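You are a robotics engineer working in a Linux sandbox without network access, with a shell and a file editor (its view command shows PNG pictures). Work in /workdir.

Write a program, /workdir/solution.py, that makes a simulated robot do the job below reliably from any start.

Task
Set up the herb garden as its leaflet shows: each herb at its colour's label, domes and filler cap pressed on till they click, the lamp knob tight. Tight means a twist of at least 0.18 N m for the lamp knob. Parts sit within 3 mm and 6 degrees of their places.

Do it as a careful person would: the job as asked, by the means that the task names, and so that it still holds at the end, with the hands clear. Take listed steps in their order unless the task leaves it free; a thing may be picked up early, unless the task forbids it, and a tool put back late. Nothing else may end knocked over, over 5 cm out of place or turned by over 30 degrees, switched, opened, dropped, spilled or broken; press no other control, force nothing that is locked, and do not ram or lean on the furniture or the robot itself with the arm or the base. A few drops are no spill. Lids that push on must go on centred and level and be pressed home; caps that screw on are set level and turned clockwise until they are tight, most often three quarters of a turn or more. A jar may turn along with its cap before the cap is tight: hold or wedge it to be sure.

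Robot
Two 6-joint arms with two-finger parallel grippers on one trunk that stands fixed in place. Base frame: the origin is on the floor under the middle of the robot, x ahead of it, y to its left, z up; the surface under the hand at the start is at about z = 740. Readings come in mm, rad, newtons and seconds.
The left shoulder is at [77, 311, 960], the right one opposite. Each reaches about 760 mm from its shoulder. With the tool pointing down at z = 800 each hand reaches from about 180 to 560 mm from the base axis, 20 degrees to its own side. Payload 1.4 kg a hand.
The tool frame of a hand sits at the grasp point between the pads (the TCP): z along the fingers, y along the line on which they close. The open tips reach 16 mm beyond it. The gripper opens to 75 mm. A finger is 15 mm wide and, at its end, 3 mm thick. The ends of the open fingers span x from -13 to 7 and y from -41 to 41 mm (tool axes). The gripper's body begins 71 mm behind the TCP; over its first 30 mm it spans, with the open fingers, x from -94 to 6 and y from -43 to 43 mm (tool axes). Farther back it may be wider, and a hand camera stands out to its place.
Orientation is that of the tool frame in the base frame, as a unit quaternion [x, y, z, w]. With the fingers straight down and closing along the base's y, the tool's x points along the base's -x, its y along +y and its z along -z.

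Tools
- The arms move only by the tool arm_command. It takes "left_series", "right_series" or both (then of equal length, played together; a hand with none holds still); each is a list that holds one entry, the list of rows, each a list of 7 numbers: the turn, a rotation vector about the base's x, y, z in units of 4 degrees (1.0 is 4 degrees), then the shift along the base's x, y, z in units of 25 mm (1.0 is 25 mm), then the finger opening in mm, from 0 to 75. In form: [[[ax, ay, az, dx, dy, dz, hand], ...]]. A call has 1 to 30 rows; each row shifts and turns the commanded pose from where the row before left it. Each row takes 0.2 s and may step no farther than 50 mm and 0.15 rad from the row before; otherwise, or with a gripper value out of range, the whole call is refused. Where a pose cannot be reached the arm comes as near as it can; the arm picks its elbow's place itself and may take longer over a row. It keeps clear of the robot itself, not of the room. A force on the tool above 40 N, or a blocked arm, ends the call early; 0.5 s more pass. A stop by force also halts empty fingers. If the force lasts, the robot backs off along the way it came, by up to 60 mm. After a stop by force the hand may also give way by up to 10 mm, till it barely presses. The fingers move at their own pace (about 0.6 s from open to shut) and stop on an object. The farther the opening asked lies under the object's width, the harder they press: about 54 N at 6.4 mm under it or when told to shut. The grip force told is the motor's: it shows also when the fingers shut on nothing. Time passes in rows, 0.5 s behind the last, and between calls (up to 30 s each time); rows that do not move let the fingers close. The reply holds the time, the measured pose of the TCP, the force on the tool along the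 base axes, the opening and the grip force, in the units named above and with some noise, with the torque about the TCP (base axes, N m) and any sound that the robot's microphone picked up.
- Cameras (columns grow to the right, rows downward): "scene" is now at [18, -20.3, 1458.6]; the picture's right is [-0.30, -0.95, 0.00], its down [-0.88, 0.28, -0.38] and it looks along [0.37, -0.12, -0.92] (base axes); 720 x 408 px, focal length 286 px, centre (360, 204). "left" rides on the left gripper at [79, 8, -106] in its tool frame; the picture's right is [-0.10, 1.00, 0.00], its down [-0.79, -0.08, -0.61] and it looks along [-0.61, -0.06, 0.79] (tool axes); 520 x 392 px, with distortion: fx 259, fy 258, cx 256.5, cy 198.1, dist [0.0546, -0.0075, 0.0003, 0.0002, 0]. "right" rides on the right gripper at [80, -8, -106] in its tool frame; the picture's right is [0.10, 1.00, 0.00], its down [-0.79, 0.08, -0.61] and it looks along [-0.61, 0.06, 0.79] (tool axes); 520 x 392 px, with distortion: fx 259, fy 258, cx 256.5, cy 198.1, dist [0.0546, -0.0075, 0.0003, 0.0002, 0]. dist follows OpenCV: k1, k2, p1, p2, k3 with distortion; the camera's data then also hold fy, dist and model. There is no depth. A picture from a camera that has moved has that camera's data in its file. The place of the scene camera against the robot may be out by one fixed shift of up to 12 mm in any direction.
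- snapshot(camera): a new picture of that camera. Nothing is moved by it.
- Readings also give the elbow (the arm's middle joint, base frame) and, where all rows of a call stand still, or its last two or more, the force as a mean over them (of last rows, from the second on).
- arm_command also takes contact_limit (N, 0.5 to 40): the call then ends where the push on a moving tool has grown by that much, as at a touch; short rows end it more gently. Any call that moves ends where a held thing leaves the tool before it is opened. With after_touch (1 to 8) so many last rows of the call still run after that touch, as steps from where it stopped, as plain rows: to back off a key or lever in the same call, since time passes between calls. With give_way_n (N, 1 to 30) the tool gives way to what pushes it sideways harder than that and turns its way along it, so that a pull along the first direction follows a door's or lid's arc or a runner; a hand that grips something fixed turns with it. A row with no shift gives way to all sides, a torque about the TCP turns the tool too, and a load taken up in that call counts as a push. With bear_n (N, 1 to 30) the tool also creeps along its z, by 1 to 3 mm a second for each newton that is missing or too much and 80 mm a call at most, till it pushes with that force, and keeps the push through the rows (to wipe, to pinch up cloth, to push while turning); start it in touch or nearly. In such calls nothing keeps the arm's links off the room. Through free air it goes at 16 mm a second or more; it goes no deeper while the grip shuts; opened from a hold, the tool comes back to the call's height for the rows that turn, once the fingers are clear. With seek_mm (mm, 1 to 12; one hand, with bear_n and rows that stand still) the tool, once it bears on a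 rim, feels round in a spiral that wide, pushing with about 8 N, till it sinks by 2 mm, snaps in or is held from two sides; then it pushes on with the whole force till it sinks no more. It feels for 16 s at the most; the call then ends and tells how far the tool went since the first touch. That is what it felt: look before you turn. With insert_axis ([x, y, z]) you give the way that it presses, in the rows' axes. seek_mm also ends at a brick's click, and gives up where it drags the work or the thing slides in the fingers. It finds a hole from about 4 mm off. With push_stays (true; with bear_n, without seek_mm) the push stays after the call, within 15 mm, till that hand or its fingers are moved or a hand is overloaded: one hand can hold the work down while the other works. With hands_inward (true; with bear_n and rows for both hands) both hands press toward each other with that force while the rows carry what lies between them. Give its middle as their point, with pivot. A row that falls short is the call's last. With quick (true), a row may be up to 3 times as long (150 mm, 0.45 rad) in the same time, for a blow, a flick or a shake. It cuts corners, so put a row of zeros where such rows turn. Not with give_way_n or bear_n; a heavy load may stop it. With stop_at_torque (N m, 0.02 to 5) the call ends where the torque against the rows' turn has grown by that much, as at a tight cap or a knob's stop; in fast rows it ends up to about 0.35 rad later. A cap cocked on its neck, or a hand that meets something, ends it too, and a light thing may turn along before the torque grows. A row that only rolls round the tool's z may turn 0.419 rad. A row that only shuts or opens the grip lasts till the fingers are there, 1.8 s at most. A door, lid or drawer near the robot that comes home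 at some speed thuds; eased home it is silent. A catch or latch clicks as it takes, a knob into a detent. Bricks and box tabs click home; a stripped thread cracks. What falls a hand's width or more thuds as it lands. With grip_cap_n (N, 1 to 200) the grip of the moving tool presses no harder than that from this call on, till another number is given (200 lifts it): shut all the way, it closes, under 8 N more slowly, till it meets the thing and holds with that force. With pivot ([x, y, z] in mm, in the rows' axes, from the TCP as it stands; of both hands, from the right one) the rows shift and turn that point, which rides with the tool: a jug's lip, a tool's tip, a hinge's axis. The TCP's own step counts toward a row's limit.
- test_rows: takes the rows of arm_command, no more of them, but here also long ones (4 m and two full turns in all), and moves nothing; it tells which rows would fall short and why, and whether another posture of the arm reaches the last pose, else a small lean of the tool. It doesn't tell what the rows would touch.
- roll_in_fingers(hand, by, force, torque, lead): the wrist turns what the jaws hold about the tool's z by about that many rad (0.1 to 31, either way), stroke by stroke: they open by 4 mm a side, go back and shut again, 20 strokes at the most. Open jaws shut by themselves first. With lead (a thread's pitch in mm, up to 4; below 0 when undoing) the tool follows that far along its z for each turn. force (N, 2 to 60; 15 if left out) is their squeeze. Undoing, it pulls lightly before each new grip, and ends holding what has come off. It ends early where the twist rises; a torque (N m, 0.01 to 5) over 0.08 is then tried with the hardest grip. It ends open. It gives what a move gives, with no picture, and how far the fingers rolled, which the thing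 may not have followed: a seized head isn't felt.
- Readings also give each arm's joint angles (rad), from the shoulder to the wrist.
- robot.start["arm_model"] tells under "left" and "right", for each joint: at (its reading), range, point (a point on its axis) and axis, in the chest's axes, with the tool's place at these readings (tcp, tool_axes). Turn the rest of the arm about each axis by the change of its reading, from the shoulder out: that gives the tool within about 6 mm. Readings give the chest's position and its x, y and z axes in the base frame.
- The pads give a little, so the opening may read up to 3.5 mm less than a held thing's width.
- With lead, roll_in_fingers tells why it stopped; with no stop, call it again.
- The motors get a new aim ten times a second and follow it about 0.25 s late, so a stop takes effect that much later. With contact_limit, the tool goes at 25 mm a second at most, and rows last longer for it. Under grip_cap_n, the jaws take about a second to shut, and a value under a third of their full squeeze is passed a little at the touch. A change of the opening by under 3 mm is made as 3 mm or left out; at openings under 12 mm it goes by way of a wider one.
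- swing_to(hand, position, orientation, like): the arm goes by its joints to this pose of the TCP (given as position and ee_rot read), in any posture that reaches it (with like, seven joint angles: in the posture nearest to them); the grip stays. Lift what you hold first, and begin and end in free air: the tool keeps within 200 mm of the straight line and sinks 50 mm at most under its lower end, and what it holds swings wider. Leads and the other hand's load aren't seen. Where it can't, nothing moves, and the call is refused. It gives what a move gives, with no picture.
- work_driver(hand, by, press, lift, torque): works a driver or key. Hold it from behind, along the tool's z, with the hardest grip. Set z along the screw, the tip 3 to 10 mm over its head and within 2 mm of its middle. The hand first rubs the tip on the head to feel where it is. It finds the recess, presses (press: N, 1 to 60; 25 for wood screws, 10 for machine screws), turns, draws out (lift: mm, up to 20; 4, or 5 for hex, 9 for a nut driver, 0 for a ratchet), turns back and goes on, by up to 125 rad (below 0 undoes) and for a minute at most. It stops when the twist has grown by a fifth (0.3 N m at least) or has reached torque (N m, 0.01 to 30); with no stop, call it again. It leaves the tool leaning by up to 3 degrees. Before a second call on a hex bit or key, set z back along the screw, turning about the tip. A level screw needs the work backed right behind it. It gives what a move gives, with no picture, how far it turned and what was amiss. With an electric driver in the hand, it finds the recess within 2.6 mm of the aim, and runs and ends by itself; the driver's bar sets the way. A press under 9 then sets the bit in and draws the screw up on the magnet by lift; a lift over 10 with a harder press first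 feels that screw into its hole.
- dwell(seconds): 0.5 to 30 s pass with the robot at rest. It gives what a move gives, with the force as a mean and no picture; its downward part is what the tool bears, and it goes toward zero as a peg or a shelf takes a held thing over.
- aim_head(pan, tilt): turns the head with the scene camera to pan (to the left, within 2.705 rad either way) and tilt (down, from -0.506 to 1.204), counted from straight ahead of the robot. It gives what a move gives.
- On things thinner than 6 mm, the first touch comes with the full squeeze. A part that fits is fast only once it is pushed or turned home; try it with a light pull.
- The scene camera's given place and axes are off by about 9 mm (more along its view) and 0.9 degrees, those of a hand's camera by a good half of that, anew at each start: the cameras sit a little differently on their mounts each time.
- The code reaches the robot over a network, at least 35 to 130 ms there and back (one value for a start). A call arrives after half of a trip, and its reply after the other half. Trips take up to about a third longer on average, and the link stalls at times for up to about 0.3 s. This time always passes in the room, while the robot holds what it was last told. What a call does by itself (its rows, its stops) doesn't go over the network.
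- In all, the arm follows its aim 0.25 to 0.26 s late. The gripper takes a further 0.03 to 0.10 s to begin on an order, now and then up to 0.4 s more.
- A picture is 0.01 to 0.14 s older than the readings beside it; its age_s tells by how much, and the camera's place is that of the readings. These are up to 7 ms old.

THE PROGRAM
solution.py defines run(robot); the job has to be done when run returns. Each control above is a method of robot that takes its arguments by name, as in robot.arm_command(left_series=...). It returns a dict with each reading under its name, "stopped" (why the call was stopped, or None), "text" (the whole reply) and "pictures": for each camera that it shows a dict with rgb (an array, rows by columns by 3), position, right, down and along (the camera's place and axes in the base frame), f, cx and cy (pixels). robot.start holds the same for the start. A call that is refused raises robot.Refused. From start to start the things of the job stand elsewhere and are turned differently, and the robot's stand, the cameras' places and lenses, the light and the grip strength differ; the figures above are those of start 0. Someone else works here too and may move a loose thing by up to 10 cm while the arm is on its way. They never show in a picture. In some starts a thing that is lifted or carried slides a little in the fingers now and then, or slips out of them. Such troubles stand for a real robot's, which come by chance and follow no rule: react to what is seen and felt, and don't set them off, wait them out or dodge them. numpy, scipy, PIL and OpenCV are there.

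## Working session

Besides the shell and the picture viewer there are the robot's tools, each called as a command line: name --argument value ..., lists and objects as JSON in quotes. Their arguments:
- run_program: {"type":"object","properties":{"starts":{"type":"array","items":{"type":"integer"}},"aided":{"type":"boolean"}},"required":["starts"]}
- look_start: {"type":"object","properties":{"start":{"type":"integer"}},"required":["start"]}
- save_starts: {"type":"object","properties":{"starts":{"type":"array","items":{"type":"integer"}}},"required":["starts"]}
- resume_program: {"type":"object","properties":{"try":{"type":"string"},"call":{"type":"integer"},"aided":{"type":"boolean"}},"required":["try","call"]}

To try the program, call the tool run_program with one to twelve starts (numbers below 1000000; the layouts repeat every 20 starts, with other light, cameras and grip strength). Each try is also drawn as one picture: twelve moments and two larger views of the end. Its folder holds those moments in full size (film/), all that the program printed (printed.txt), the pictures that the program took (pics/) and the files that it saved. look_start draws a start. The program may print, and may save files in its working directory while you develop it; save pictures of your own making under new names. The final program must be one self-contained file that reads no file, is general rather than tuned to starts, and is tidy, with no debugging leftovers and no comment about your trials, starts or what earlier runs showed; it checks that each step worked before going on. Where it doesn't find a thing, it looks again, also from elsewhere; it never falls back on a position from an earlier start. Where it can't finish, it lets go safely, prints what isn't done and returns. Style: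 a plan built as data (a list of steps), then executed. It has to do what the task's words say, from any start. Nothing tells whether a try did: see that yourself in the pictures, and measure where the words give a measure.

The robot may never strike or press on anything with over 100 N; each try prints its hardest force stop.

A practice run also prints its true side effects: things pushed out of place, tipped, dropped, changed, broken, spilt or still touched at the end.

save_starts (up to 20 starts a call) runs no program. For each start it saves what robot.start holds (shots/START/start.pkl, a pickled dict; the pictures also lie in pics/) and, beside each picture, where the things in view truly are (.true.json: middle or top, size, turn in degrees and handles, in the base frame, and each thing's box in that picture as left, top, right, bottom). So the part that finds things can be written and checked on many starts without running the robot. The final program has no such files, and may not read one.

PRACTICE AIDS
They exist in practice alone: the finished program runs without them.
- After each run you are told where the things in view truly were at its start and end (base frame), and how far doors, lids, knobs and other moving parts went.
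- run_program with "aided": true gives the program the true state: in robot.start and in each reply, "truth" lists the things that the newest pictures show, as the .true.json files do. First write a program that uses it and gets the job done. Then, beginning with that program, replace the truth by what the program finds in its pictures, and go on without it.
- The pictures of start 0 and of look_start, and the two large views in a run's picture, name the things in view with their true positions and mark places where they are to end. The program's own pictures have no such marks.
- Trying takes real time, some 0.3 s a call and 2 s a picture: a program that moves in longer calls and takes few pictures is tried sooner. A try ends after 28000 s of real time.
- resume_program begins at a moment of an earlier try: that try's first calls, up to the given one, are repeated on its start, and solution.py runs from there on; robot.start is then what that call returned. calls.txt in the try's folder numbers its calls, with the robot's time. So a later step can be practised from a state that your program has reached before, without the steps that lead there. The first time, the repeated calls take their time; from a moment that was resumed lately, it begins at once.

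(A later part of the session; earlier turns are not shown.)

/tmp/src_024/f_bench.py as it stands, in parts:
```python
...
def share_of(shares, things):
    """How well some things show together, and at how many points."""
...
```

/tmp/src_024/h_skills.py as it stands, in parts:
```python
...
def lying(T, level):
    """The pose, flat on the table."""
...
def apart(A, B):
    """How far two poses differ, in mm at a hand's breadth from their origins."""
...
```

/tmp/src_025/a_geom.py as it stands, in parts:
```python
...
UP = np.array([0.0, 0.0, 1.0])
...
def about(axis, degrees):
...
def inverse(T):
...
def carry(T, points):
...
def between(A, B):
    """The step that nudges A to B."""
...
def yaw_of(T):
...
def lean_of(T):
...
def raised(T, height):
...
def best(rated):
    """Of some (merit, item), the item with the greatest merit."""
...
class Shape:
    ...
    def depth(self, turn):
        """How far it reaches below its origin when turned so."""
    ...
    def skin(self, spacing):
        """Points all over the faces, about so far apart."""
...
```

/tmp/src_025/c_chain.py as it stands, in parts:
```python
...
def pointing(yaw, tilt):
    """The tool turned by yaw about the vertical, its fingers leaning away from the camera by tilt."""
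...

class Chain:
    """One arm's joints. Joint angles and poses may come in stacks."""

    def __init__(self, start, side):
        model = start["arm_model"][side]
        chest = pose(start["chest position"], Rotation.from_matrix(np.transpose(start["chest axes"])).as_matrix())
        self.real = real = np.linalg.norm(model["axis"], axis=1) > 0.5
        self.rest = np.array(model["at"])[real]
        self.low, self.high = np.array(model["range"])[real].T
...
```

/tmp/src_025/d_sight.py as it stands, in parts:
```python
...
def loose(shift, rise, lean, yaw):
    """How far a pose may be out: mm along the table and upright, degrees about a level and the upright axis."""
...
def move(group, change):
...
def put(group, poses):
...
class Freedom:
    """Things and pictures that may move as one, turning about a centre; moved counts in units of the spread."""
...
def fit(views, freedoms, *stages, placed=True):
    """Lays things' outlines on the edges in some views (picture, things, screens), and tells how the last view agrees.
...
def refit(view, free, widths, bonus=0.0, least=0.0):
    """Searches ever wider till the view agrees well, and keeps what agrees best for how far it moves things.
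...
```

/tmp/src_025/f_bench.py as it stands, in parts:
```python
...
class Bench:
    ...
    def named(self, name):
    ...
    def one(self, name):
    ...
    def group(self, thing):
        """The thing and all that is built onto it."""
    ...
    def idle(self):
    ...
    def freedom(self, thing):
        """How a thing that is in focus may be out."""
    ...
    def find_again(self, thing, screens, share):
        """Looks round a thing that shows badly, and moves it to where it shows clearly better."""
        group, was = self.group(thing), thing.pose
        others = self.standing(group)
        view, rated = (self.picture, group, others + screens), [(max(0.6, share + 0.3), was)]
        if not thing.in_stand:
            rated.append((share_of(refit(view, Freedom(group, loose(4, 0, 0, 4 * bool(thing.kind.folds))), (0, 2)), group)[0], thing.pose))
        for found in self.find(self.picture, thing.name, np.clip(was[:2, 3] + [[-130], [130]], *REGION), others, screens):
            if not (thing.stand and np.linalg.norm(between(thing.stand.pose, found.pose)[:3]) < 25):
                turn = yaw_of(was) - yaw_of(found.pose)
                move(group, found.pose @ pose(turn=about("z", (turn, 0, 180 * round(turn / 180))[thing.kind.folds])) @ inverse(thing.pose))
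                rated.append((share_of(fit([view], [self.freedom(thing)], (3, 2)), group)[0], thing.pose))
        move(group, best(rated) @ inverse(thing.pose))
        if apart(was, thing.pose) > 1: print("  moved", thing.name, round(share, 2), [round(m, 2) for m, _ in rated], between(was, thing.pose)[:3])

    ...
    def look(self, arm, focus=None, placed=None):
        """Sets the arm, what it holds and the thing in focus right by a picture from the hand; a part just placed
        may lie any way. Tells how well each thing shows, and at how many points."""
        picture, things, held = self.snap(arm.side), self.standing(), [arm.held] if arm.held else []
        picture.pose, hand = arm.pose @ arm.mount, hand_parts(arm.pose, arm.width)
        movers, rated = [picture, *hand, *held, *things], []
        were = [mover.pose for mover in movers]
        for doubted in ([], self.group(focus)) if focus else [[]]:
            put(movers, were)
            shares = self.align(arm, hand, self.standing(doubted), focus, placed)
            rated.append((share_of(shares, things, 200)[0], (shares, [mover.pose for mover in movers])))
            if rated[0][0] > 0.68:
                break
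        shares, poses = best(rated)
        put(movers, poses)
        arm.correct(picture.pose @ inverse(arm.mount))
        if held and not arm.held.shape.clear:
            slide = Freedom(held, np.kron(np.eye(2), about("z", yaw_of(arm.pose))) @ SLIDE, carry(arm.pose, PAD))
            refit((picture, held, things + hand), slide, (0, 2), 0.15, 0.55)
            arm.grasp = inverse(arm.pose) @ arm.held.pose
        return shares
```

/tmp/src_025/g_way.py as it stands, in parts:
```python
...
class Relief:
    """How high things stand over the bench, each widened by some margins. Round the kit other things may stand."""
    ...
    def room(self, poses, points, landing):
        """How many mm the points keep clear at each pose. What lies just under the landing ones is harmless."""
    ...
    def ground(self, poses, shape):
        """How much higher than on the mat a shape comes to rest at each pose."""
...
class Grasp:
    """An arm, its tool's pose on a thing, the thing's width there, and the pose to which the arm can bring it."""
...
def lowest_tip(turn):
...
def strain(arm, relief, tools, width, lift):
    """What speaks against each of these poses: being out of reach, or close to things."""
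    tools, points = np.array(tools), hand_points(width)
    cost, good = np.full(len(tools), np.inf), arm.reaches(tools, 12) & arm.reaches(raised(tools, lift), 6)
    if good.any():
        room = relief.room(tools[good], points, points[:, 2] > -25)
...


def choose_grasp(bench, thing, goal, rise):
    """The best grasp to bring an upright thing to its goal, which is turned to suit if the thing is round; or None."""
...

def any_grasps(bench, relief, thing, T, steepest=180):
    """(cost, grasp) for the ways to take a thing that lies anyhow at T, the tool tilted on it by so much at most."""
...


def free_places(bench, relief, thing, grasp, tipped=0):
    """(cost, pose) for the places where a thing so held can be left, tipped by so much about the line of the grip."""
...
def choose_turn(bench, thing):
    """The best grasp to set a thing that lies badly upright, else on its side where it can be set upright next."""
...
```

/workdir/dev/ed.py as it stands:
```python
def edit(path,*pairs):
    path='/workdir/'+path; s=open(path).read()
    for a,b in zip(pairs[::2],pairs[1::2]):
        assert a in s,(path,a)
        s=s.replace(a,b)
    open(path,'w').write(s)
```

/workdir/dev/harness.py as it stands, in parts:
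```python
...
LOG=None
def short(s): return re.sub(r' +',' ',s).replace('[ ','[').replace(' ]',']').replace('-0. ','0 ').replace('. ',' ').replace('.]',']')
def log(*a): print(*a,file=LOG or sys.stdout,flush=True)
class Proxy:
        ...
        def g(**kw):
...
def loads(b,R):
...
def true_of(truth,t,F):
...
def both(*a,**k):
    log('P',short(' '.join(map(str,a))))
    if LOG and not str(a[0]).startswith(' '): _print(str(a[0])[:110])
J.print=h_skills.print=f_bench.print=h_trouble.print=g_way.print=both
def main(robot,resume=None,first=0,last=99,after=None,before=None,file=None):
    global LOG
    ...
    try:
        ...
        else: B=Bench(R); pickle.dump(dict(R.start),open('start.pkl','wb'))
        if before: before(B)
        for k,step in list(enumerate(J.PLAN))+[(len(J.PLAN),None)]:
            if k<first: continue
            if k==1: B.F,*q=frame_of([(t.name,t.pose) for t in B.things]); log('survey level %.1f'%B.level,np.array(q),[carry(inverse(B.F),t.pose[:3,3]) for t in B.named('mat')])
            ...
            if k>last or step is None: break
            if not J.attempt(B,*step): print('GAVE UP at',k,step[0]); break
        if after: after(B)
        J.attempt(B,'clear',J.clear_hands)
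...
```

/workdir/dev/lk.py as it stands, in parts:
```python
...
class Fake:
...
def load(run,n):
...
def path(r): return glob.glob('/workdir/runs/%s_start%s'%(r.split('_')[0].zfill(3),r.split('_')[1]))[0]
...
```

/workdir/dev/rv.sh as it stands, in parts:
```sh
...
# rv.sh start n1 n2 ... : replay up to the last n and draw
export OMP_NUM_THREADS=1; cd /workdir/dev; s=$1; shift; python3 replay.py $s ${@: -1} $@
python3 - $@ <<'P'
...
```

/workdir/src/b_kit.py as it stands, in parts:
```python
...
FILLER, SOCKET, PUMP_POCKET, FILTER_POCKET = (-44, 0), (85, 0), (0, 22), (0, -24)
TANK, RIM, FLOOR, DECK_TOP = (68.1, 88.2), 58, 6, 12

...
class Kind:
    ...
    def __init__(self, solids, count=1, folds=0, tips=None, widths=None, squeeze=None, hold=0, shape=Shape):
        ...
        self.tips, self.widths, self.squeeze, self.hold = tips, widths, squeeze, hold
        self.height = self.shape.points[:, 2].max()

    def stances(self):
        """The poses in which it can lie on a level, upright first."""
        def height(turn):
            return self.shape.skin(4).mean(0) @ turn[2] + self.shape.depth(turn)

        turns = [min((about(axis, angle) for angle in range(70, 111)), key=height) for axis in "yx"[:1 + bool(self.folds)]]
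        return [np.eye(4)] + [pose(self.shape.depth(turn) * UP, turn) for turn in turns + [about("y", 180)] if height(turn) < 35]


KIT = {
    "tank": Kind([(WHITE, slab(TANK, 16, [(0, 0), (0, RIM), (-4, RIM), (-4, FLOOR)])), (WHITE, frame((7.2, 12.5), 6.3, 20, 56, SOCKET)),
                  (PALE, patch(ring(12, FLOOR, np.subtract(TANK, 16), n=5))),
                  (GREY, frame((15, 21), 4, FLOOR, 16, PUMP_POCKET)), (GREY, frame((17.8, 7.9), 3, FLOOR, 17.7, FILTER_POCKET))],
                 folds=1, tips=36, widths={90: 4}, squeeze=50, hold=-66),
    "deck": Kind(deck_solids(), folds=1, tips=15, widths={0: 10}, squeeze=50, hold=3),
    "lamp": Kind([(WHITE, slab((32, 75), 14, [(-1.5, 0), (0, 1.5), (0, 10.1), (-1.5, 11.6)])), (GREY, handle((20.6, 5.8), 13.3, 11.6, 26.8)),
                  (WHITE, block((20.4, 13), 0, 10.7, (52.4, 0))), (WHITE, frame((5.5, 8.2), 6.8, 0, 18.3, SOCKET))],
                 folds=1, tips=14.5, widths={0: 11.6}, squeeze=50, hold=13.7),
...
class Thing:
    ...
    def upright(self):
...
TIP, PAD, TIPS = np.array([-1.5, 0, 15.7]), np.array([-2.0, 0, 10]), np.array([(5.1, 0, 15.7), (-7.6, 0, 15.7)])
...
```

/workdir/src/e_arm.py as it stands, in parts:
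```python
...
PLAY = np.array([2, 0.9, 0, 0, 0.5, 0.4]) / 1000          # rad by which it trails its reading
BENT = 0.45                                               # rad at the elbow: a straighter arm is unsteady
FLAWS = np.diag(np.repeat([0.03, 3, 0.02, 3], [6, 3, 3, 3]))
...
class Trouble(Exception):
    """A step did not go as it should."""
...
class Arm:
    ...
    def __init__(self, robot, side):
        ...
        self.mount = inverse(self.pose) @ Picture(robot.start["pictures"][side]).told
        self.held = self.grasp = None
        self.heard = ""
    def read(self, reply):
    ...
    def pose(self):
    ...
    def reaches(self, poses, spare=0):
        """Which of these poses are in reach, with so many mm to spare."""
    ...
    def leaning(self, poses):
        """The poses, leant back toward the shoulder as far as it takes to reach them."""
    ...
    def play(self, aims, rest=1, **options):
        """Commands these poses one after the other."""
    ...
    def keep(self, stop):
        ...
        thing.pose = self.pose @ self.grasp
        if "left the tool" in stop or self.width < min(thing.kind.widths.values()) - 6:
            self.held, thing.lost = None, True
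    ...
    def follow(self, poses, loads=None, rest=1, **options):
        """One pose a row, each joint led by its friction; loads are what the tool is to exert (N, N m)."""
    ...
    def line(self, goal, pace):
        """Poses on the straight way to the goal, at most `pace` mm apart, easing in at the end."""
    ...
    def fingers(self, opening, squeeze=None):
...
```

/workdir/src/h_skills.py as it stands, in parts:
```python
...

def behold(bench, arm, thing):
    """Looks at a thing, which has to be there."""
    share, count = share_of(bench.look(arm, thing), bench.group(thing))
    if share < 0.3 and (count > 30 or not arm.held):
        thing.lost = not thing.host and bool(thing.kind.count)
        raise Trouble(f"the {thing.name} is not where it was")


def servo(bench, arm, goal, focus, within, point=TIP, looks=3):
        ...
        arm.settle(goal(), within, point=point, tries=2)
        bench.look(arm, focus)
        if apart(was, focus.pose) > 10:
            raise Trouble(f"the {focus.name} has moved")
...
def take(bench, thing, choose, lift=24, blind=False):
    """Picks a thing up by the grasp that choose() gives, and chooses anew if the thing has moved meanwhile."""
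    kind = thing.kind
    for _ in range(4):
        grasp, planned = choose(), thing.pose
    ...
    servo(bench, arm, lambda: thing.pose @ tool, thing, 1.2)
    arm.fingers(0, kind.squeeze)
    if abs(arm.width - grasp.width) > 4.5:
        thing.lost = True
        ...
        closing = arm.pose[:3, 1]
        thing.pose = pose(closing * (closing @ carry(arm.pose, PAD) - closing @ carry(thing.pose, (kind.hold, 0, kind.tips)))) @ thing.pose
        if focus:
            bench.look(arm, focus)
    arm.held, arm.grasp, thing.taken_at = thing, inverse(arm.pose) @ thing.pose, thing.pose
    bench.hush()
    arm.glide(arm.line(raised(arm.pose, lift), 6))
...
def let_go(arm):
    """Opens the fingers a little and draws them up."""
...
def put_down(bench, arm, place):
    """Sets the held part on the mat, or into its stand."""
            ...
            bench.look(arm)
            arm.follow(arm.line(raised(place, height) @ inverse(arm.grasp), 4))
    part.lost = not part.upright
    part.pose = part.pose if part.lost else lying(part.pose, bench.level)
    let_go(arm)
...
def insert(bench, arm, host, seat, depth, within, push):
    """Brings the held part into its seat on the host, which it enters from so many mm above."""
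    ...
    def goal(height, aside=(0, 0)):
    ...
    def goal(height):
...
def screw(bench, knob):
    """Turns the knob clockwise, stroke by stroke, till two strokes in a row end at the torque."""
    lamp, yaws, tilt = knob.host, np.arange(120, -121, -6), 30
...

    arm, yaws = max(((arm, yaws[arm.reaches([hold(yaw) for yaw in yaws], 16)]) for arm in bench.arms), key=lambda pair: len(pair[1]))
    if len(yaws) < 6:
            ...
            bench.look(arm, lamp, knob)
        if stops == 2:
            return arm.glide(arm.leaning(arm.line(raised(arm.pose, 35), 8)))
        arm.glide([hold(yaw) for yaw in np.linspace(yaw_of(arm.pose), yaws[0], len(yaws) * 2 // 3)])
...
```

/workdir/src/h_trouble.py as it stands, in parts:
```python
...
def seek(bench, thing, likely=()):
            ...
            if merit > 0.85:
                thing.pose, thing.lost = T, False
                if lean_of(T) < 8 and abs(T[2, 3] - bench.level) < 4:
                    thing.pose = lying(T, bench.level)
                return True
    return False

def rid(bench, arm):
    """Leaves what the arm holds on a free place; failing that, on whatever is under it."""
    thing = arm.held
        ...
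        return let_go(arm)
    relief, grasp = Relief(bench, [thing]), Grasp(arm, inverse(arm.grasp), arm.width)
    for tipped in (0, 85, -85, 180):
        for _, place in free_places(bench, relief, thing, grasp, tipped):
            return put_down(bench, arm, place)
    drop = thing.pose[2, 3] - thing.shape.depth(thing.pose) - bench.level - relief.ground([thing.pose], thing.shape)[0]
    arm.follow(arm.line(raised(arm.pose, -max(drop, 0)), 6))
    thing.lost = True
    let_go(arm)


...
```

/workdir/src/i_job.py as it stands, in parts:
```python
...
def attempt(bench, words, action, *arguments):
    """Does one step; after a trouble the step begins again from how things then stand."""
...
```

```bash
cd /workdir; cat > /tmp/e3.py <<'EOF'
import sys; sys.path.insert(0,'/workdir/dev')
from ed import edit
edit('src/e_arm.py',"BENT = 0.45 ","BENT = 0.5  ")
edit('src/h_skills.py',
'''def behold(bench, arm, thing):
    """Looks at a thing, which has to be there."""
    share, count = share_of(bench.look(arm, thing), bench.group(thing))
    if share < 0.3 and (count > 30 or not arm.held):
        thing.lost = not thing.host and bool(thing.kind.count)
        raise Trouble(f"the {thing.name} is not where it was")
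''','''def behold(bench, arm, thing, least=0.3):
    """Looks at a thing, which has to be there; twice if it shows badly."""
    for _ in range(2):
        share, count = share_of(bench.look(arm, thing), bench.group(thing))
        if share >= least or (arm.held and count < 40):
            return
        arm.play([], 3)
    thing.lost = not thing.host and bool(thing.kind.count)
    raise Trouble(f"the {thing.name} is not where it was")
''',
"""        bench.look(arm, focus)
        if apart(was, focus.pose) > 10:""","""        behold(bench, arm, focus, 0 if focus.shape.clear else 0.2)
        if apart(was, focus.pose) > 10:""",
"""            arm.follow(arm.line(raised(place, height) @ inverse(arm.grasp), 4))
    part.lost = not part.upright
""","""            arm.follow(arm.leaning(arm.line(raised(place, height) @ inverse(arm.grasp), 4)))
    part.lost = not part.upright or place[2, 3] > bench.level + 5
""",
"for yaw in yaws], 16)])","for yaw in yaws], 12)])",
"        if stops == 2:\n","        if stops >= 2 and (inverse(lamp.pose) @ knob.pose)[2, 3] < BOSS + 2.5:\n",
'till two strokes in a row end at the torque."""','till it is down on the lamp and two strokes in a row end at the torque."""')
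edit('src/b_kit.py',"TANK, RIM, FLOOR, DECK_TOP = (68.1, 88.2), 58, 6, 12","TANK, RIM, FLOOR, DECK_TOP, BOSS = (68.1, 88.2), 58, 6, 12, 18.3",
"6.8, 0, 18.3, SOCKET","6.8, 0, BOSS, SOCKET")
edit('src/f_bench.py',
"""        view, rated = (self.picture, group, others + screens), [(max(0.6, share + 0.3), was)]
        if not thing.in_stand:
            rated.append((share_of(refit(view, Freedom(group, loose(4, 0, 0, 4 * bool(thing.kind.folds))), (0, 2)), group)[0], thing.pose))
""","""        view, rated = (self.picture, group, others + screens), [(max(0.6, share + 0.3), was)]

        def weigh(shares):
            share, count = share_of(shares, group)
            rated.append((share * (count > 20), thing.pose))

        if not thing.in_stand:
            weigh(refit(view, Freedom(group, loose(4, 0, 0, 4 * bool(thing.kind.folds))), (0, 2)))
""",
"rated.append((share_of(fit([view], [self.freedom(thing)], (3, 2)), group)[0], thing.pose))","weigh(fit([view], [self.freedom(thing)], (3, 2)))",
"[round(m, 2) for m, _ in rated], between","[round(float(m), 2) for m, _ in rated], between")
edit('src/h_trouble.py',
'''    """Leaves what the arm holds on a free place; failing that, on whatever is under it."""''',
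'''    """Leaves what the arm holds on a free place; failing that, where it was taken from."""''',
"""    relief, grasp = Relief(bench, [thing]), Grasp(arm, inverse(arm.grasp), arm.width)
    for tipped in (0, 85, -85, 180):
        for _, place in free_places(bench, relief, thing, grasp, tipped):
            return put_down(bench, arm, place)
    drop = thing.pose[2, 3] - thing.shape.depth(thing.pose) - bench.level - relief.ground([thing.pose], thing.shape)[0]
    arm.follow(arm.line(raised(arm.pose, -max(drop, 0)), 6))
    thing.lost = True
    let_go(arm)
""","""    places = free_places(bench, Relief(bench, [thing]), thing, Grasp(arm, inverse(arm.grasp), arm.width))
    put_down(bench, arm, places[0][1] if places and thing.name != "deck" else thing.taken_at)
""",
"""                thing.pose, thing.lost = T, False
                if lean_of(T) < 8 and abs(T[2, 3] - bench.level) < 4:
                    thing.pose = lying(T, bench.level)
                return True
""","""                flat = lean_of(T) < 8 and abs(T[2, 3] - bench.level) < 4
                move(bench.group(thing), (lying(T, bench.level) if flat else T) @ inverse(thing.pose))
                thing.lost = False
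                return True
""")
EOF
python3 /tmp/e3.py; cat dev/vis.py | head -50
```

```text
import sys; sys.path[:0]=['/workdir/src']
from d_sight import *
import pickle,time
np.set_printoptions(precision=2,suppress=True,linewidth=170)
TRUE={'deck':[(393,-40)],'tank':[(558.2,-40)],'pump':[(510,265)],'filter':[(510,191)],'cap':[(582,265)],'knob':[(582,191)],'mast':[(617,125)],'stand':[(617,125)],'lamp':[(537.4,-280)],'basket':[(x,y) for x in (362,434) for y in (191,265)],'dome':[(x,y) for x in (360,442) for y in (-215,-297)],**{n:[(x,118)] for x,n in zip((357,417,477,537),HERBS)},'holder':[(x,118) for x in (357,417,477,537)]}
def layout(): return [Thing(n,pose((x,y,749))) for n,v in TRUE.items() for x,y in v]
def screens(T,w): return [Thing('f',T@pose((0,s*w/2,0)),SCREENS[s]) for s in (1,-1)]+[Thing('b',T,BODY)]
def draw(o,sc=2,flip=True):
    im=cv2.resize(o.picture.rgb[:,:,::-1],None,fx=sc,fy=sc,interpolation=cv2.INTER_CUBIC)
    if len(o.rows):
        px=o.lines()[1]; off,w=o.measure(2)
        for p,a,b in zip(px,off,w): cv2.circle(im,tuple(np.round(((p+0.5)*sc-0.5)*8).astype(int).tolist()),int(4*sc),(0,255,0) if b>0 and abs(a)<0.8 else (0,0,255),-1,cv2.LINE_AA,3)
    return im[::-1,::-1].copy() if flip else im
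def grid(ims,cols):
    ims=list(ims); h=max(i.shape[0] for i in ims); w=max(i.shape[1] for i in ims)
    ims=[np.pad(i,((0,h-i.shape[0]),(0,w-i.shape[1]),(0,0))) for i in ims]
    while len(ims)%cols: ims.append(np.zeros_like(ims[0]))
    return np.vstack([np.hstack(ims[i:i+cols]) for i in range(0,len(ims),cols)])
NAMES={'deck':'grow deck','lamp':'grow lamp','mast':'lamp mast','pump':'water pump','filter':'pump filter','basket':'grow basket','cap':'filler cap','dome':'grow dome','knob':'lamp knob','tank':'garden tank',**{h:h+' plug' for h in HERBS}}
def frame_of(things):
    """true -> mine, from (name,pose) just after the survey"""
    A=[];Bm=[]
    for n,T in things:
        if n in TRUE and n not in('lamp','mast','stand','holder') and n not in HERBS:
            A.append(min(TRUE[n],key=lambda p:np.hypot(*(T[:2,3]-p)))); Bm.append(T[:3,3])
    A=np.array(A,float);Bm=np.array(Bm); a=A-A.mean(0); b=Bm[:,:2]-Bm[:,:2].mean(0)
    th=np.arctan2((a[:,0]*b[:,1]-a[:,1]*b[:,0]).sum(),(a*b).sum()); R=spin([0,0,th])
    F=pose(Bm.mean(0)-R@np.r_[A.mean(0),749],R); res=carry(F,np.c_[A,np.full(len(A),749)])-Bm
    return F,np.degrees(th),np.abs(res).max(),np.sqrt((res**2).sum(1).mean())
```

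```bash
cd /workdir; cat > /tmp/e4.py <<'EOF'
import sys; sys.path.insert(0,'/workdir/dev')
from ed import edit
edit('src/f_bench.py',
"""        shares, poses = best(rated)
        put(movers, poses)
        arm.correct""","""        shares, poses = best(rated)
        if share_of(shares, things, 200)[0] < 0.3:
            put(movers, were)
            return shares
        put(movers, poses)
        arm.correct""")
EOF
python3 /tmp/e4.py; cd dev; cat > t49.py <<'EOF'
"""offline: how many moves does it take to right a fallen part?"""
from lk import *
import time
CASES={'filter':4,'pump':5,'cap':7,'basket':9,'thyme':14,'dome':17,'mast':20,'knob':22}
rng=np.random.default_rng(int(sys.argv[2]))
def settle(B,t,T):
    st=t.kind.stances(); up=T[2,:3]
    if not t.kind.folds:
        a=np.degrees(np.arctan2(up[1],up[0])); T=T@pose(turn=about('z',a+180)); up=T[2,:3]
    c=[S@pose(turn=about('z',z)) for S in st for z in(0,180)]; S=max(c,key=lambda S:S[2,:3]@up)
    R=T[:3,:3]@S[:3,:3].T
    return pose((*T[:2,3],B.level),about('z',np.degrees(np.arctan2(R[1,0]-R[0,1],R[0,0]+R[1,1]))))@S
for name in sys.argv[3:] or CASES:
    k=CASES[name]; b=pickle.load(open(path('25_2')+'/state%d.pkl'%k,'rb'))[0]; joint=J.PLAN[k][2]
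    for si,S in enumerate(KIT[name].stances()):
        if not si: continue
        res=[]; t0=time.time()
        for n in range(int(sys.argv[1])):
            B=loads(b,Fake()); host=B.one(joint.host); goal=host.pose@joint.seat
            t=min((x for x in B.named(name) if not x.host),key=lambda x:np.linalg.norm(x.pose[:3,3]-goal[:3,3])); rel=Relief(B,[t])
            for _ in range(2000):
                at=t.pose[:2,3]+rng.uniform()*(goal[:2,3]-t.pose[:2,3])+rng.normal(0,25,2); T=pose((*at,B.level),about('z',rng.uniform(0,360)))@S
                if rel.room([raised(T,8)],t.shape.skin(6),True)[0]>1: break
            t.pose=T; s=''
            for m in range(5):
                if t.upright and choose_grasp(B,t,goal,joint.depth+15): break
                try: g=choose_turn(B,t)
                except Trouble: s+='X'; break
                t.pose=settle(B,t,g.goal); s+='u' if t.upright else 'd' if lean_of(t.pose)>150 else 's'
            res.append(s)
        print(name,round(lean_of(S)),' '.join(res),'%.0fs'%((time.time()-t0)/len(res)),flush=True)
EOF
(timeout 560 python3 t49.py 8 0 filter pump cap basket > /tmp/a.txt &  timeout 560 python3 t49.py 8 0 thyme dome mast knob > /tmp/b.txt; wait); cat /tmp/a.txt /tmp/b.txt
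```

```text
filter 90 X sssss sssss X sssu X X X 5s
filter 90 X sssss sssss X u ssu X X 5s
filter 180 X X ddddd ddddd X X ddddd X 3s
pump 90 sssss X sssss su sssss sssss X X 6s
pump 90 X suu sssss suuu su ssu sssss sssss 7s
pump 180 ddddd ddddd ddddd ddddd ddddd ddddd ddddd X 5s
cap 90 sssss sssss ssssu X u X ssssu X 9s
cap 180 ddddd ddddd X X ddddd X ssu ddddd 7s
basket 77 u u u u X u su X 3s
basket 180 ddddd ssu dddss X ddddd ddddd ddddd ddddd 10s
thyme 85 su X X X X X X X 1s
thyme 180 ddddd ddddd su su su ddddd su X 8s
dome 92 su u u u su X ssssu u 6s
dome 180 ssu ddddd ddddd ddddd ddddd ddddd ssu ddddd 11s
mast 90 ssu X X X X X X ssu 1s
mast 90 X sssss X sssss X sssss sssss sssss 7s
knob 90 X X X ssssu X X X X 3s
knob 180 su ssu su X ddddd ddddd su su 10s
```

```bash
cd /workdir; ls runs/025_start2/pics | head -3; python3 - <<'EOF'
import cv2,glob,numpy as np
ims=[]
for s in (2,7,9,12):
    f=sorted(glob.glob(f'runs/025_start{s}/pics/*scene.png'))
    ims.append(cv2.imread(f[-1]))
cv2.imwrite('pics/m.png',np.vstack([np.hstack(ims[:2]),np.hstack(ims[2:])]))
EOF
grep -B2 -A6 "slipped" runs/025_start7/log.txt | cut -c1-170;  grep -B3 -A3 "left the tool" runs/024_start17/log.txt runs/024_start19/log.txt -h | cut -c1-170 | head -24
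```

```text
000_left.json
000_left.png
000_right.json
632 897s take r tcp[554 -279 782] y0 t9 fix[0.5 -0.3 0.6 0 -0.1 -0.1] w11.3 0.97 | lamp 0.97/331 d[-0.2 -0.2 0]
  STOP 634 stopped in row 12 (right hand): the held thing left the tool; the commanded pose is now the measured one
P lamp onto the mast: the lamp has slipped out of the fingers
638 908s glance r tcp[525 -205 897] y42 t5 fix[0 0.8 0.6 -0.2 0 -0.1] w75.1 0.78
P  glance [528 -204.5 778.3] [1.24, 1.24, 1.23, 0.4, 0.39]
640 913s glance r tcp[533 -217 842] y-20 t2 fix[0.5 0.1 0.4 0.1 -0.1 -0.1] w75.1 1.00
P  second 1.2 [504.3 -218 748.6] 1
642 916s take r tcp[515 -218 804] y1 t9 fix[-0.3 -0.9 0.4 0.1 0.1 0] w27.0 0.96 | lamp 0.94/431 d[0.1 0.1 -0.2]
646 920s take r tcp[512 -218 779] y1 t9 fix[-0.1 0.2 0.1 0 0.1 0] w27.0 0.95 | lamp 0.93/456 d[-0.1 -0.5 -0.1]
267 366s take l tcp[365 195 804] fix[0.7 1.2 -0.3 -0.1 0 0.2] w57.0 | basket 0.89/240 d[0 0.1 0] E:bas[1.2 0.8 -0.2]
269 367s take l tcp[363 193 806] fix[-0.3 0.1 -0.2 0 0.1 0] w57.0 | basket 0.96/235 d[0 0 0] E:bas[1.2 0.8 -0.2]
271 370s take l tcp[363 192 806] fix[0.1 0.2 -0.1 0.1 -0.1 -0] w39.2 | basket 0.93/201 d[0.1 0.2 0] E:bas[1 1 -0.2]
  STOP 273 stopped in row 15 (left hand): the held thing left the tool; the commanded pose is now the measured one
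P basket into the deck: the left arm stopped: stopped in row 15 (left hand): the held thing left the tool; the commanded pose is now the measured one
275 378s put_down<clear_hands l tcp[497 59 882] fix[-1.9 -3 0.1 0.1 0.4 -0.2] w0.0 | basket 0.00/198 rel[100.4 96.9 76.6][-1.9 -2.6 0] E:bas[60.6 -23.1 83.4]
277 384s put_down<clear_hands l tcp[499 62 811] fix[-0.3 0 -1 -0.1 0.1 -0.1] w0.0 | basket 0.00/198 rel[99.4 101.1 5][-0.3 -0.1 -0] E:bas[60.6 -19.6 11.8]
279 386s put_down<clear_hands l tcp[499 62 810] fix[0.1 1.1 -0.3 0 0.1 0.1] w0.0 | basket 0.00/198 rel[98.7 101.5 4.5][-0.2 0.1 -0] E:bas[60 -19.3 11.3]
--
135 196s take l tcp[508 266 779] fix[-0.1 0.8 -0.7 0 0 0.1] w56.4 | pump 0.89/181 d[0 0 -0] E:pum[0.2 0 0]
137 197s take l tcp[508 266 783] fix[-0.1 0.1 -0.5 0 0.1 0] w56.4 | pump 0.86/179 d[0 0 -0] E:pum[0.2 0 0]
139 199s take l tcp[510 266 785] fix[-0.2 -0.6 0.3 0.1 0 -0.1] w39.5 | pump 0.76/151 d[0 -0.5 0] E:pum[0.2 0.3 0]
  STOP 141 stopped in row 9 (left hand): the held thing left the tool; the commanded pose is now the measured one
P pump into the tank: the left arm stopped: stopped in row 9 (left hand): the held thing left the tool; the commanded pose is now the measured one
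147 218s take l tcp[492 240 823] fix[0.5 2.7 0.4 0.1 -0.2 0.2] w55.6 | pump 0.90/146 d[0.2 -0.1 0.4] E:pum[0 0.5 -0]
151 222s take l tcp[493 235 781] fix[0.1 0.7 0.2 0.1 0 0.1] w55.6 | pump 0.86/180 d[-0.1 -0.1 -0.1] E:pum[-0.1 0.4 -0]
153 224s take l tcp[494 235 781] fix[0.5 -0.3 -0.2 0 -0.2 -0.1] w39.6 | pump 0.75/154 d[0.2 -0.3 -0] E:pum[0.1 0 -0]
```

View /workdir/pics/m.png

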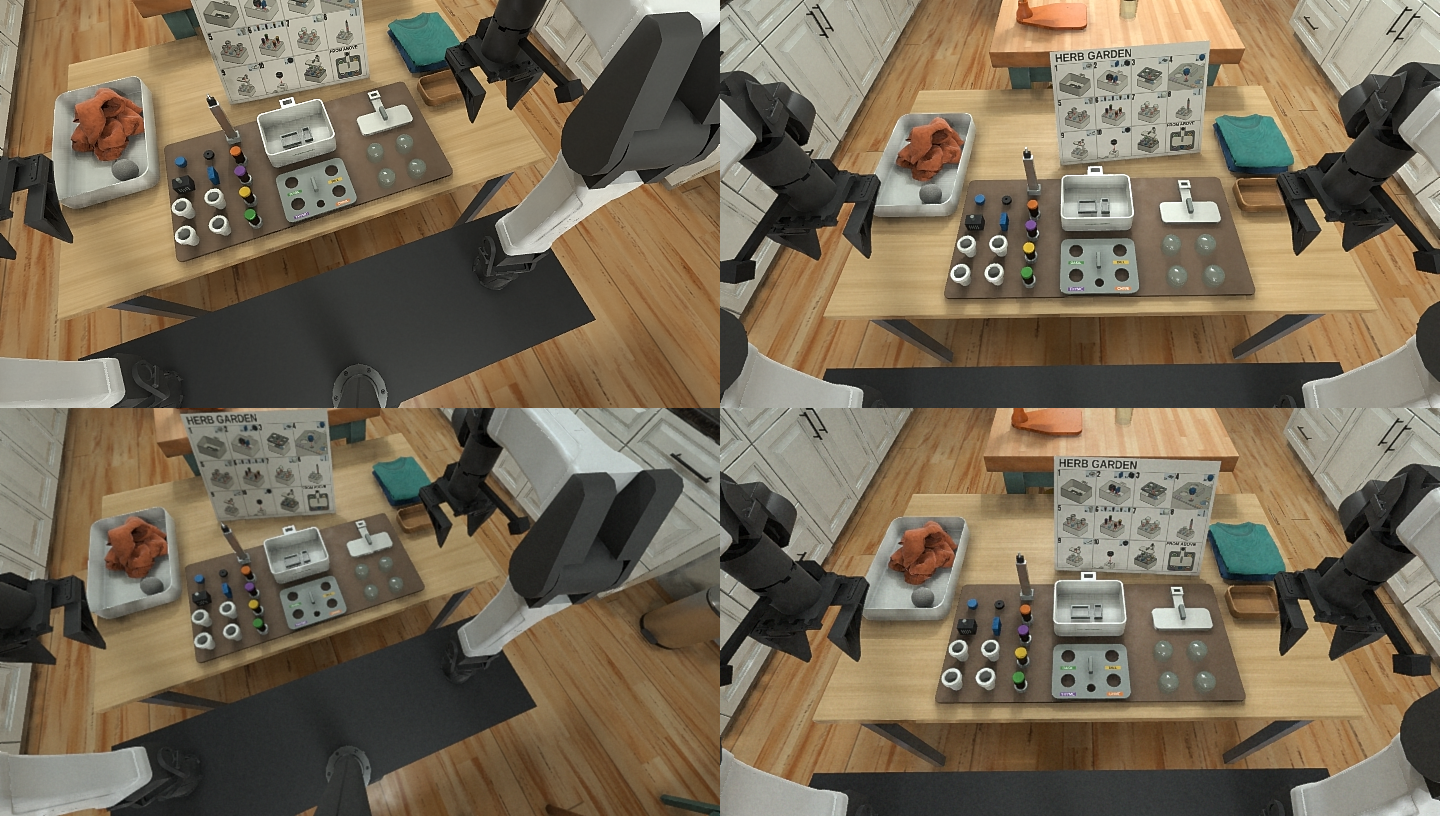

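```bash
cd /workdir; cp -r src /tmp/src_pre_turn; cat > /tmp/e5.py <<'EOF'
import sys; sys.path.insert(0,'/workdir/dev')
from ed import edit
s=open('/workdir/src/g_way.py').read()
s=s[:s.index("def any_grasps(")]+'''def any_grips(thing, T):
    """(tool, width) in a thing's frame for the ways to take it where it lies anyhow at T: across it, or by its ends."""
    kind, grips = thing.kind, []
    turns = (0, 180) if kind.folds else np.degrees(np.arctan2(T[2, 1], T[2, 0])) + np.arange(0, 360, 20)
    lines = [(about("z", yaw + turn)[:, 1], min(kind.tips + 7, kind.height - 4), width) for yaw, width in kind.widths.items() for turn in turns]
    lines += [(sign * UP, kind.height / 2, kind.height) for sign in (1, -1) if kind.height < 60]
    floor = T[2, 3] - thing.shape.depth(T) + 2.5
    for line, height, width in lines:
        x, y, z = T[:3, :3] @ line
        for tilt in range(-45, 51, 5) if abs(z) < 0.4 else ():
            turn = about("z", np.degrees(np.arctan2(-x, y))) @ about("x", np.degrees(np.arcsin(z))) @ pointing(0, tilt)
            tool = pose(carry(T, (kind.hold, 0, height)) - turn @ PAD, turn)
            lowest = carry(tool, lowest_tip(tool))[2] - abs(z) * (width / 2 + 8)
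            grips.append((inverse(T) @ raised(tool, max(floor - lowest, 0)), width))
    return grips


def any_grasps(bench, relief, thing):
    """(cost, grasp) for the grips that a hand can have on a thing where it lies, the best first."""
    found = []
    for arm in bench.idle():
        for width, grips in itertools.groupby(any_grips(thing, thing.pose), lambda grip: grip[1]):
            tools = np.array([tool for tool, _ in grips])
            costs = strain(arm, relief, thing.pose @ tools, width + 12, 40) + 10 * (1 + (thing.pose @ tools)[:, 2, 2])
            found += [(cost, Grasp(arm, tool, width)) for cost, tool in zip(costs, tools) if cost < np.inf]
    return sorted(found, key=lambda pair: pair[0])


def free_places(bench, relief, thing, grasp, turn):
    """The costs and poses of places where a thing so held can be left, turned so but for its yaw."""
    low, high = bench.extent
    if thing.name == "mast" and lean_of(turn) < 10:
        places = np.array([pose(thing.stand.pose[:3, 3], about("z", yaw + yaw_of(thing.stand.pose) - yaw_of(turn)) @ turn) for yaw in (0, 180)])
        costs = np.zeros(2)
    else:
        draws = bench.chance.uniform([*low, 0], [*high, 360], (1500, 3))
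        places = np.array([pose((x, y, bench.level + thing.shape.depth(turn)), about("z", yaw) @ turn) for x, y, yaw in draws])
        plans = (places[:, :2, :3] @ thing.shape.points.T + places[:, :2, 3:]).swapaxes(1, 2)
        room = relief.room(raised(places, 8), thing.shape.skin(8), True) * np.all((plans > low - 5) & (plans < high + 5), (1, 2))
        places, costs = places[room > 5], 60 / room[room > 5]
    costs = costs + strain(grasp.arm, relief, places @ grasp.tool, grasp.width + 11, 30) if len(places) else costs
    return costs[costs < np.inf], places[costs < np.inf]


def righting(bench, relief, thing, places):
    """What it costs to take a thing up from each of these places, all alike but for their yaw, so that it can be set upright."""
    costs = np.full(len(places), 100.0)
    for (tool, width), arm in itertools.product(any_grips(thing, places[0]), bench.idle()):
        if abs((places[0] @ tool)[2, 1]) < 0.1 and abs(tool[2, 1]) < 0.1 and abs(tilt_of(tool) - 4) < 38 + thing.kind.steady:
            costs = np.minimum(costs, strain(arm, relief, places @ tool, width + 12, 40))
    return costs


def choose_turn(bench, thing):
    """The best grasp to set a thing that lies badly upright, else to lay it where it can be set upright next."""
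    relief, thing.taken_at = Relief(bench, [thing]), thing.pose
    moves = [(cost + 0.2 * abs(tilt), grasp, pointing(0, tilt) @ grasp.tool[:3, :3].T)
             for cost, grasp in any_grasps(bench, relief, thing) for tilt in range(-45, 56, 5)]
    for lean, within in ((0, thing.kind.steady), (90, 22), (lean_of(thing.pose), 10)):
        rated, tried = [], set()
        for cost, grasp, turn in sorted(moves, key=lambda move: move[0] + 0.7 * abs(lean_of(move[2]) - lean)):
            sort = (grasp.arm, *np.round(6 * np.r_[turn[2, 2], (turn @ grasp.tool[:3, :3])[2]]))
            if abs(lean_of(turn) - lean) < within and sort not in tried and len(rated) < 4 and len(tried) < 16:
                tried.add(sort)
                costs, places = free_places(bench, relief, thing, grasp, turn)
                if len(places):
                    costs = costs + cost + 0.7 * abs(lean_of(turn) - lean) + (righting(bench, relief, thing, places) if lean else 0)
                    rated.append((-costs.min(), dataclasses.replace(grasp, goal=places[costs.argmin()])))
        if rated:
            return best(rated)
    raise Trouble(f"no hand can take the {thing.name} where it lies")
'''
open('/workdir/src/g_way.py','w').write(s)
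edit('src/c_chain.py','''class Chain:''','''def tilt_of(tool):
    return np.degrees(np.arctan2(-tool[2, 0], -tool[2, 2]))


class Chain:''')
edit('src/b_kit.py','''        self.height = self.shape.points[:, 2].max()
''','''        self.height = self.shape.points[:, 2].max()

    @property
    def steady(self):
        """The lean (degrees) from which it surely drops back onto its foot."""
        foot = np.ptp(self.shape.points[self.shape.points[:, 2] < 1, :2], axis=0).min() / 2
        return 0.65 * np.degrees(np.arctan2(foot, self.shape.skin(4)[:, 2].mean()))
''')
edit('src/g_way.py','''    cost, good = np.full(len(tools), np.inf), arm.reaches(tools, 12) & arm.reaches(raised(tools, lift), 6)
''','''    cost, good = np.full(len(tools), np.inf), arm.reaches(tools, 12) & arm.reaches(raised(tools, lift), 6)
''')
EOF
python3 /tmp/e5.py; cd dev; python3 -c "
from lk import *
print({n:round(k.steady) for n,k in KIT.items()},tilt_of(pointing(30,20)),tilt_of(pointing(130,-120)))"
(timeout 560 python3 t49.py 6 0 filter pump cap basket > /tmp/a.txt &  timeout 560 python3 t49.py 6 0 thyme dome knob mast > /tmp/b.txt; wait); cat /tmp/a.txt /tmp/b.txt
```

```text
{'tank': 48, 'deck': 53, 'lamp': 54, 'mast': 3, 'pump': 26, 'filter': 15, 'basket': 16, 'basil': 11, 'dill': 11, 'thyme': 11, 'chive': 11, 'cap': 25, 'knob': 27, 'dome': 36, 'holder': 41, 'stand': 36, 'mat': 59} 20.0 -119.99999999999999
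filter 90 X su su X su su 1s
filter 90 X X sssss X u ssu 1s
filter 180 dssu dddss dssu dssu X X 2s
pump 90 u X su suX su su 1s
pump 90 su X su su su su 2s
pump 180 dsuu dsuu dssu ssu ssu X 3s
cap 90 u ssu u u X u 2s
cap 180 ssu su su sssu su X 4s
basket 77 u u u uu u u 2s
basket 180 su su ssu suu ssu su 4s
thyme 85 su su su su su su 4s
thyme 180 su su su su dsu su 4s
dome 92 u u u u u u 2s
dome 180 su su su su su su 5s
knob 90 su su u X u X 4s
knob 180 su su su su su su 7s
mast 90 sssss X X sssss sssss X 2s
mast 90 X sssss X X sssss X 1s
```

```bash
cd /workdir; cat > /tmp/e6.py <<'EOF'
import sys; sys.path.insert(0,'/workdir/dev')
from ed import edit
edit('src/g_way.py',
'''    if thing.name == "mast" and lean_of(turn) < 10:
        places = np.array([pose(thing.stand.pose[:3, 3], about("z", yaw + yaw_of(thing.stand.pose) - yaw_of(turn)) @ turn) for yaw in (0, 180)])
        costs = np.zeros(2)
    else:
        draws = bench.chance.uniform([*low, 0], [*high, 360], (1500, 3))
        places = np.array([pose((x, y, bench.level + thing.shape.depth(turn)), about("z", yaw) @ turn) for x, y, yaw in draws])
        plans = (places[:, :2, :3] @ thing.shape.points.T + places[:, :2, 3:]).swapaxes(1, 2)
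        room = relief.room(raised(places, 8), thing.shape.skin(8), True) * np.all((plans > low - 5) & (plans < high + 5), (1, 2))
        places, costs = places[room > 5], 60 / room[room > 5]
''','''    draws = bench.chance.uniform([*low, 0], [*high, 360], (2500, 3))
    places = np.array([pose((x, y, bench.level + thing.shape.depth(turn)), about("z", yaw) @ turn) for x, y, yaw in draws])
    plans = (places[:, :2, :3] @ thing.shape.points.T + places[:, :2, 3:]).swapaxes(1, 2)
    room = relief.room(raised(places, 8), thing.shape.skin(8), True) * np.all((plans > low) & (plans < high), (1, 2))
    places, costs = places[room > 5], 60 / room[room > 5]
''',
"abs(tilt_of(tool) - 4) < 38 + thing.kind.steady:","abs(tilt_of(tool) - 4) < 34 + 0.3 * thing.kind.tips + thing.kind.steady:",
"for tilt in range(-45, 56, 5)]","for tilt in range(-60, 71, 5)]")
edit('src/h_trouble.py',
"""    places = free_places(bench, Relief(bench, [thing]), thing, Grasp(arm, inverse(arm.grasp), arm.width))
    put_down(bench, arm, places[0][1] if places and thing.name != "deck" else thing.taken_at)
""","""    costs, places = free_places(bench, Relief(bench, [thing]), thing, Grasp(arm, inverse(arm.grasp), arm.width), thing.taken_at[:3, :3])
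    put_down(bench, arm, places[costs.argmin()] if len(places) and thing.name not in ("deck", "mast") else thing.taken_at)
""")
edit('src/g_way.py',"    relief, thing.taken_at = Relief(bench, [thing]), thing.pose\n","    relief = Relief(bench, [thing])\n")
edit('src/h_skills.py',
"closing @ carry(thing.pose, (kind.hold, 0, kind.tips))","closing @ carry(thing.pose @ tool, PAD)",
"    arm.held, arm.grasp, thing.taken_at = thing, inverse(arm.pose) @ thing.pose, thing.pose\n",
"    arm.held, arm.grasp, arm.span, thing.taken_at = thing, inverse(arm.pose) @ thing.pose, grasp.width, thing.pose\n",
"""    kind = thing.kind
    for _ in range(4):""","""    for _ in range(4):""",
"arm.fingers(0, kind.squeeze)\n    if abs(arm.width - grasp","arm.fingers(0, thing.kind.squeeze)\n    if abs(arm.width - grasp")
edit('src/e_arm.py',"self.held = self.grasp = None","self.held = self.grasp = self.span = None",
"self.width < min(thing.kind.widths.values()) - 6","self.width < self.span - 6")
EOF
python3 /tmp/e6.py; cd dev; (timeout 560 python3 t49.py 8 1 filter cap mast > /tmp/a.txt &  timeout 560 python3 t49.py 8 1 pump knob  > /tmp/b.txt; wait); cat /tmp/a.txt /tmp/b.txt
```

```text
filter 90 su su X su su X X ssu 3s
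filter 90 ssu ssu ssu X su su ssu su 4s
filter 180 sssu sssu X ddddd dssu X dssss X 6s
cap 90 su u u u u X u su 5s
cap 180 su su ssu su dsu X su ssu 10s
mast 90 X u su u X su ssu u 3s
mast 90 X u X X X su X X 1s
pump 90 su su X su su su X X 2s
pump 90 suu u u X su uu u su 3s
pump 180 dssu X ssu dddss X dsu ddssu X 6s
knob 90 u su su u su su su X 13s
knob 180 su su su su su su su su 17s
```

```bash
cd /workdir; cat > /tmp/e7.py <<'EOF'
import sys; sys.path.insert(0,'/workdir/dev')
from ed import edit
edit('src/b_kit.py',
'''        """The poses in which it can lie on a level, upright first."""
''','''        """The poses in which it can lie on a level and that look different, upright first."""
''',
"""        return [np.eye(4)] + [pose(self.shape.depth(turn) * UP, turn) for turn in turns + [about("y", 180)] if height(turn) < 35]
""","""        turns = [turn for turn in turns + [about("y", 180)] if 0.1 < abs(height(turn) - height(np.eye(3))) and height(turn) < 35]
        return [np.eye(4)] + [pose(self.shape.depth(turn) * UP, turn) for turn in turns]
""")
edit('dev/harness.py',
"def main(robot,resume=None,first=0,last=99,after=None,before=None,file=None):",
'''DROP={}; STEP=[0]
_play=Arm.play
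def play(arm,aims,rest=1,**o):
    fs=[]; f=sys._getframe(1)
    while f: fs.append(f.f_code.co_name); f=f.f_back
    if arm.held and STEP[0] in DROP and 'travel' in fs and 'rid' not in fs:
        r=min(DROP.pop(STEP[0]),len(aims)-3); t=arm.held; arm.held=None; w=arm.opening; a0=arm.aim; rows=[]
        for k,aim in enumerate(aims[:r+3]):
            st=between(a0,aim); a0=aim; rows.append([*(np.degrees(st[3:])/4).tolist(),*(st[:3]/25).tolist(),float(w if k<r else min(arm.width+6,75))])
        arm.aim=a0; arm.read(arm.robot.arm_command(**{arm.side+'_series':[rows]})); _play(arm,[],2)
        t.pose=arm.pose@arm.grasp; t.lost=True; log('DROPPED',t.name,'row',r,'of',len(aims),t.middle)
        raise Trouble(f'(forced) the {t.name} has slipped')
    return _play(arm,aims,rest,**o)
Arm.play=play
_seek=h_trouble.seek
def seek(B,t,likely=()):
    ok=_seek(B,t,likely); tr=true_of(B.robot.truth,t,B.F); log(short('SOUGHT %s %s at %s lean %.0f true %s'%(t.name,ok,t.middle,lean_of(t.pose),tr))); return ok
h_trouble.seek=seek
_turn=h_trouble.choose_turn
def choose_turn(B,t):
    g=_turn(B,t); log(short('TURN %s %s lean %.0f>%.0f tilt %.0f>%.0f yaw %.0f>%.0f w%.0f to %s'%(t.name,g.arm.side[0],lean_of(t.pose),lean_of(g.goal),tilt_of(t.pose@g.tool),tilt_of(g.goal@g.tool),yaw_of(t.pose@g.tool),yaw_of(g.goal@g.tool),g.width,g.goal[:3,3]))); return g
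h_trouble.choose_turn=choose_turn
def main(robot,resume=None,first=0,last=99,after=None,before=None,file=None,drops=None):''',
"""            if not J.attempt(B,*step): print('GAVE UP at',k,step[0]); break
""","""            STEP[0]=k
            if not J.attempt(B,*step):
                both('GAVE UP at %d %s'%(k,step[0]))
                if not drops or k in(1,2,3,6,20,21,22): break
                J.attempt(B,'clear',J.clear_hands); B.things=[t for t in B.things if not t.lost]
                for t in B.things:
                    if not t.upright: t.name='junk'; t.kind=KIT['holder']
""",
"        if before: before(B)\n","        if before: before(B)\n        DROP.update(drops or {})\n",
"if LOG and not str(a[0]).startswith(' '):","if LOG and not str(a[0]).startswith(' ') and '(forced)' not in str(a[0]):")
EOF
python3 /tmp/e7.py; cat > solution.py <<'EOF'
import sys,os; sys.path[:0]=['/workdir/src','/workdir/dev']
import numpy as np, harness
def run(robot):
    s=int(os.getcwd().split('start')[-1]); rng=np.random.default_rng(s); i=s%12
    steps=[(4,5,7)[i%3],8+i%4,12+(i+1)%4,16+(i+2)%4,(22,20,22,21)[i%4]]+[1]*(i==5)+[6]*(i in(7,2))
    harness.main(robot,drops={k:int(rng.integers(4,15)) for k in steps})
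EOF
cd dev; python3 -c "
from lk import *
print({n:[round(lean_of(S)) for S in k.stances()] for n,k in KIT.items() if k.count})"; python3 lk.py 25_2 $(ls ../runs/025_start2/looks | grep -v s | sed -n '100p;200p' | sed 's/.pkl//; s/^0*//') | cut -c1-200
```

```text
{'tank': [0], 'deck': [0, 180], 'lamp': [0, 180], 'mast': [0, 90, 90], 'pump': [0, 90, 90, 180], 'filter': [0, 90, 90, 180], 'basket': [0, 77, 180], 'basil': [0, 85, 180], 'dill': [0, 85, 180], 'thyme': [0, 85, 180], 'chive': [0, 85, 180], 'cap': [0, 90, 180], 'knob': [0, 90, 180], 'dome': [0, 92, 180]}
324 0s <module> l tcp[356 118 812] y-15 t9 fix[0.2 -0.4 0.3 -0.1 0 -0] w42.8 0.84 | basil 0.81/138 d[0 0 -0] E:bas[-0.4 0 -0]
644 0s <module> l tcp[477 -33 957] y-30 t26 fix[0.2 0 -0.3 0 0 -0] w25.2 0.87 | lamp 0.80/333 d[-0.1 0 0.1] | knob 0.87/72 rel[83 0.8 183.7]
```

```bash
cd /workdir; cat > /tmp/e8.py <<'EOF'
import sys; sys.path.insert(0,'/workdir/dev')
from ed import edit
edit('src/b_kit.py',
"""        turns = [min((about(axis, angle)""","""        def corners(turn):
            return set(map(tuple, np.round((self.shape.points - self.shape.middle) @ turn.T)))

        turns = [min((about(axis, angle)""",
"if 0.1 < abs(height(turn) - height(np.eye(3))) and height(turn) < 35]","if height(turn) < 35 and corners(turn) != corners(np.eye(3))]")
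EOF
python3 /tmp/e8.py; cd dev; python3 -c "
from lk import *
print({n:[round(lean_of(S)) for S in k.stances()] for n,k in KIT.items() if n in('filter','pump')})"; python3 -m pyflakes ../src/*.py 2>/dev/null | grep -v "may be undefined\|unable to detect" | head; rm -rf /tmp/src_028; cp -r ../src /tmp/src_028
```

```text
{'pump': [0, 90, 90, 180], 'filter': [0, 90]}
```

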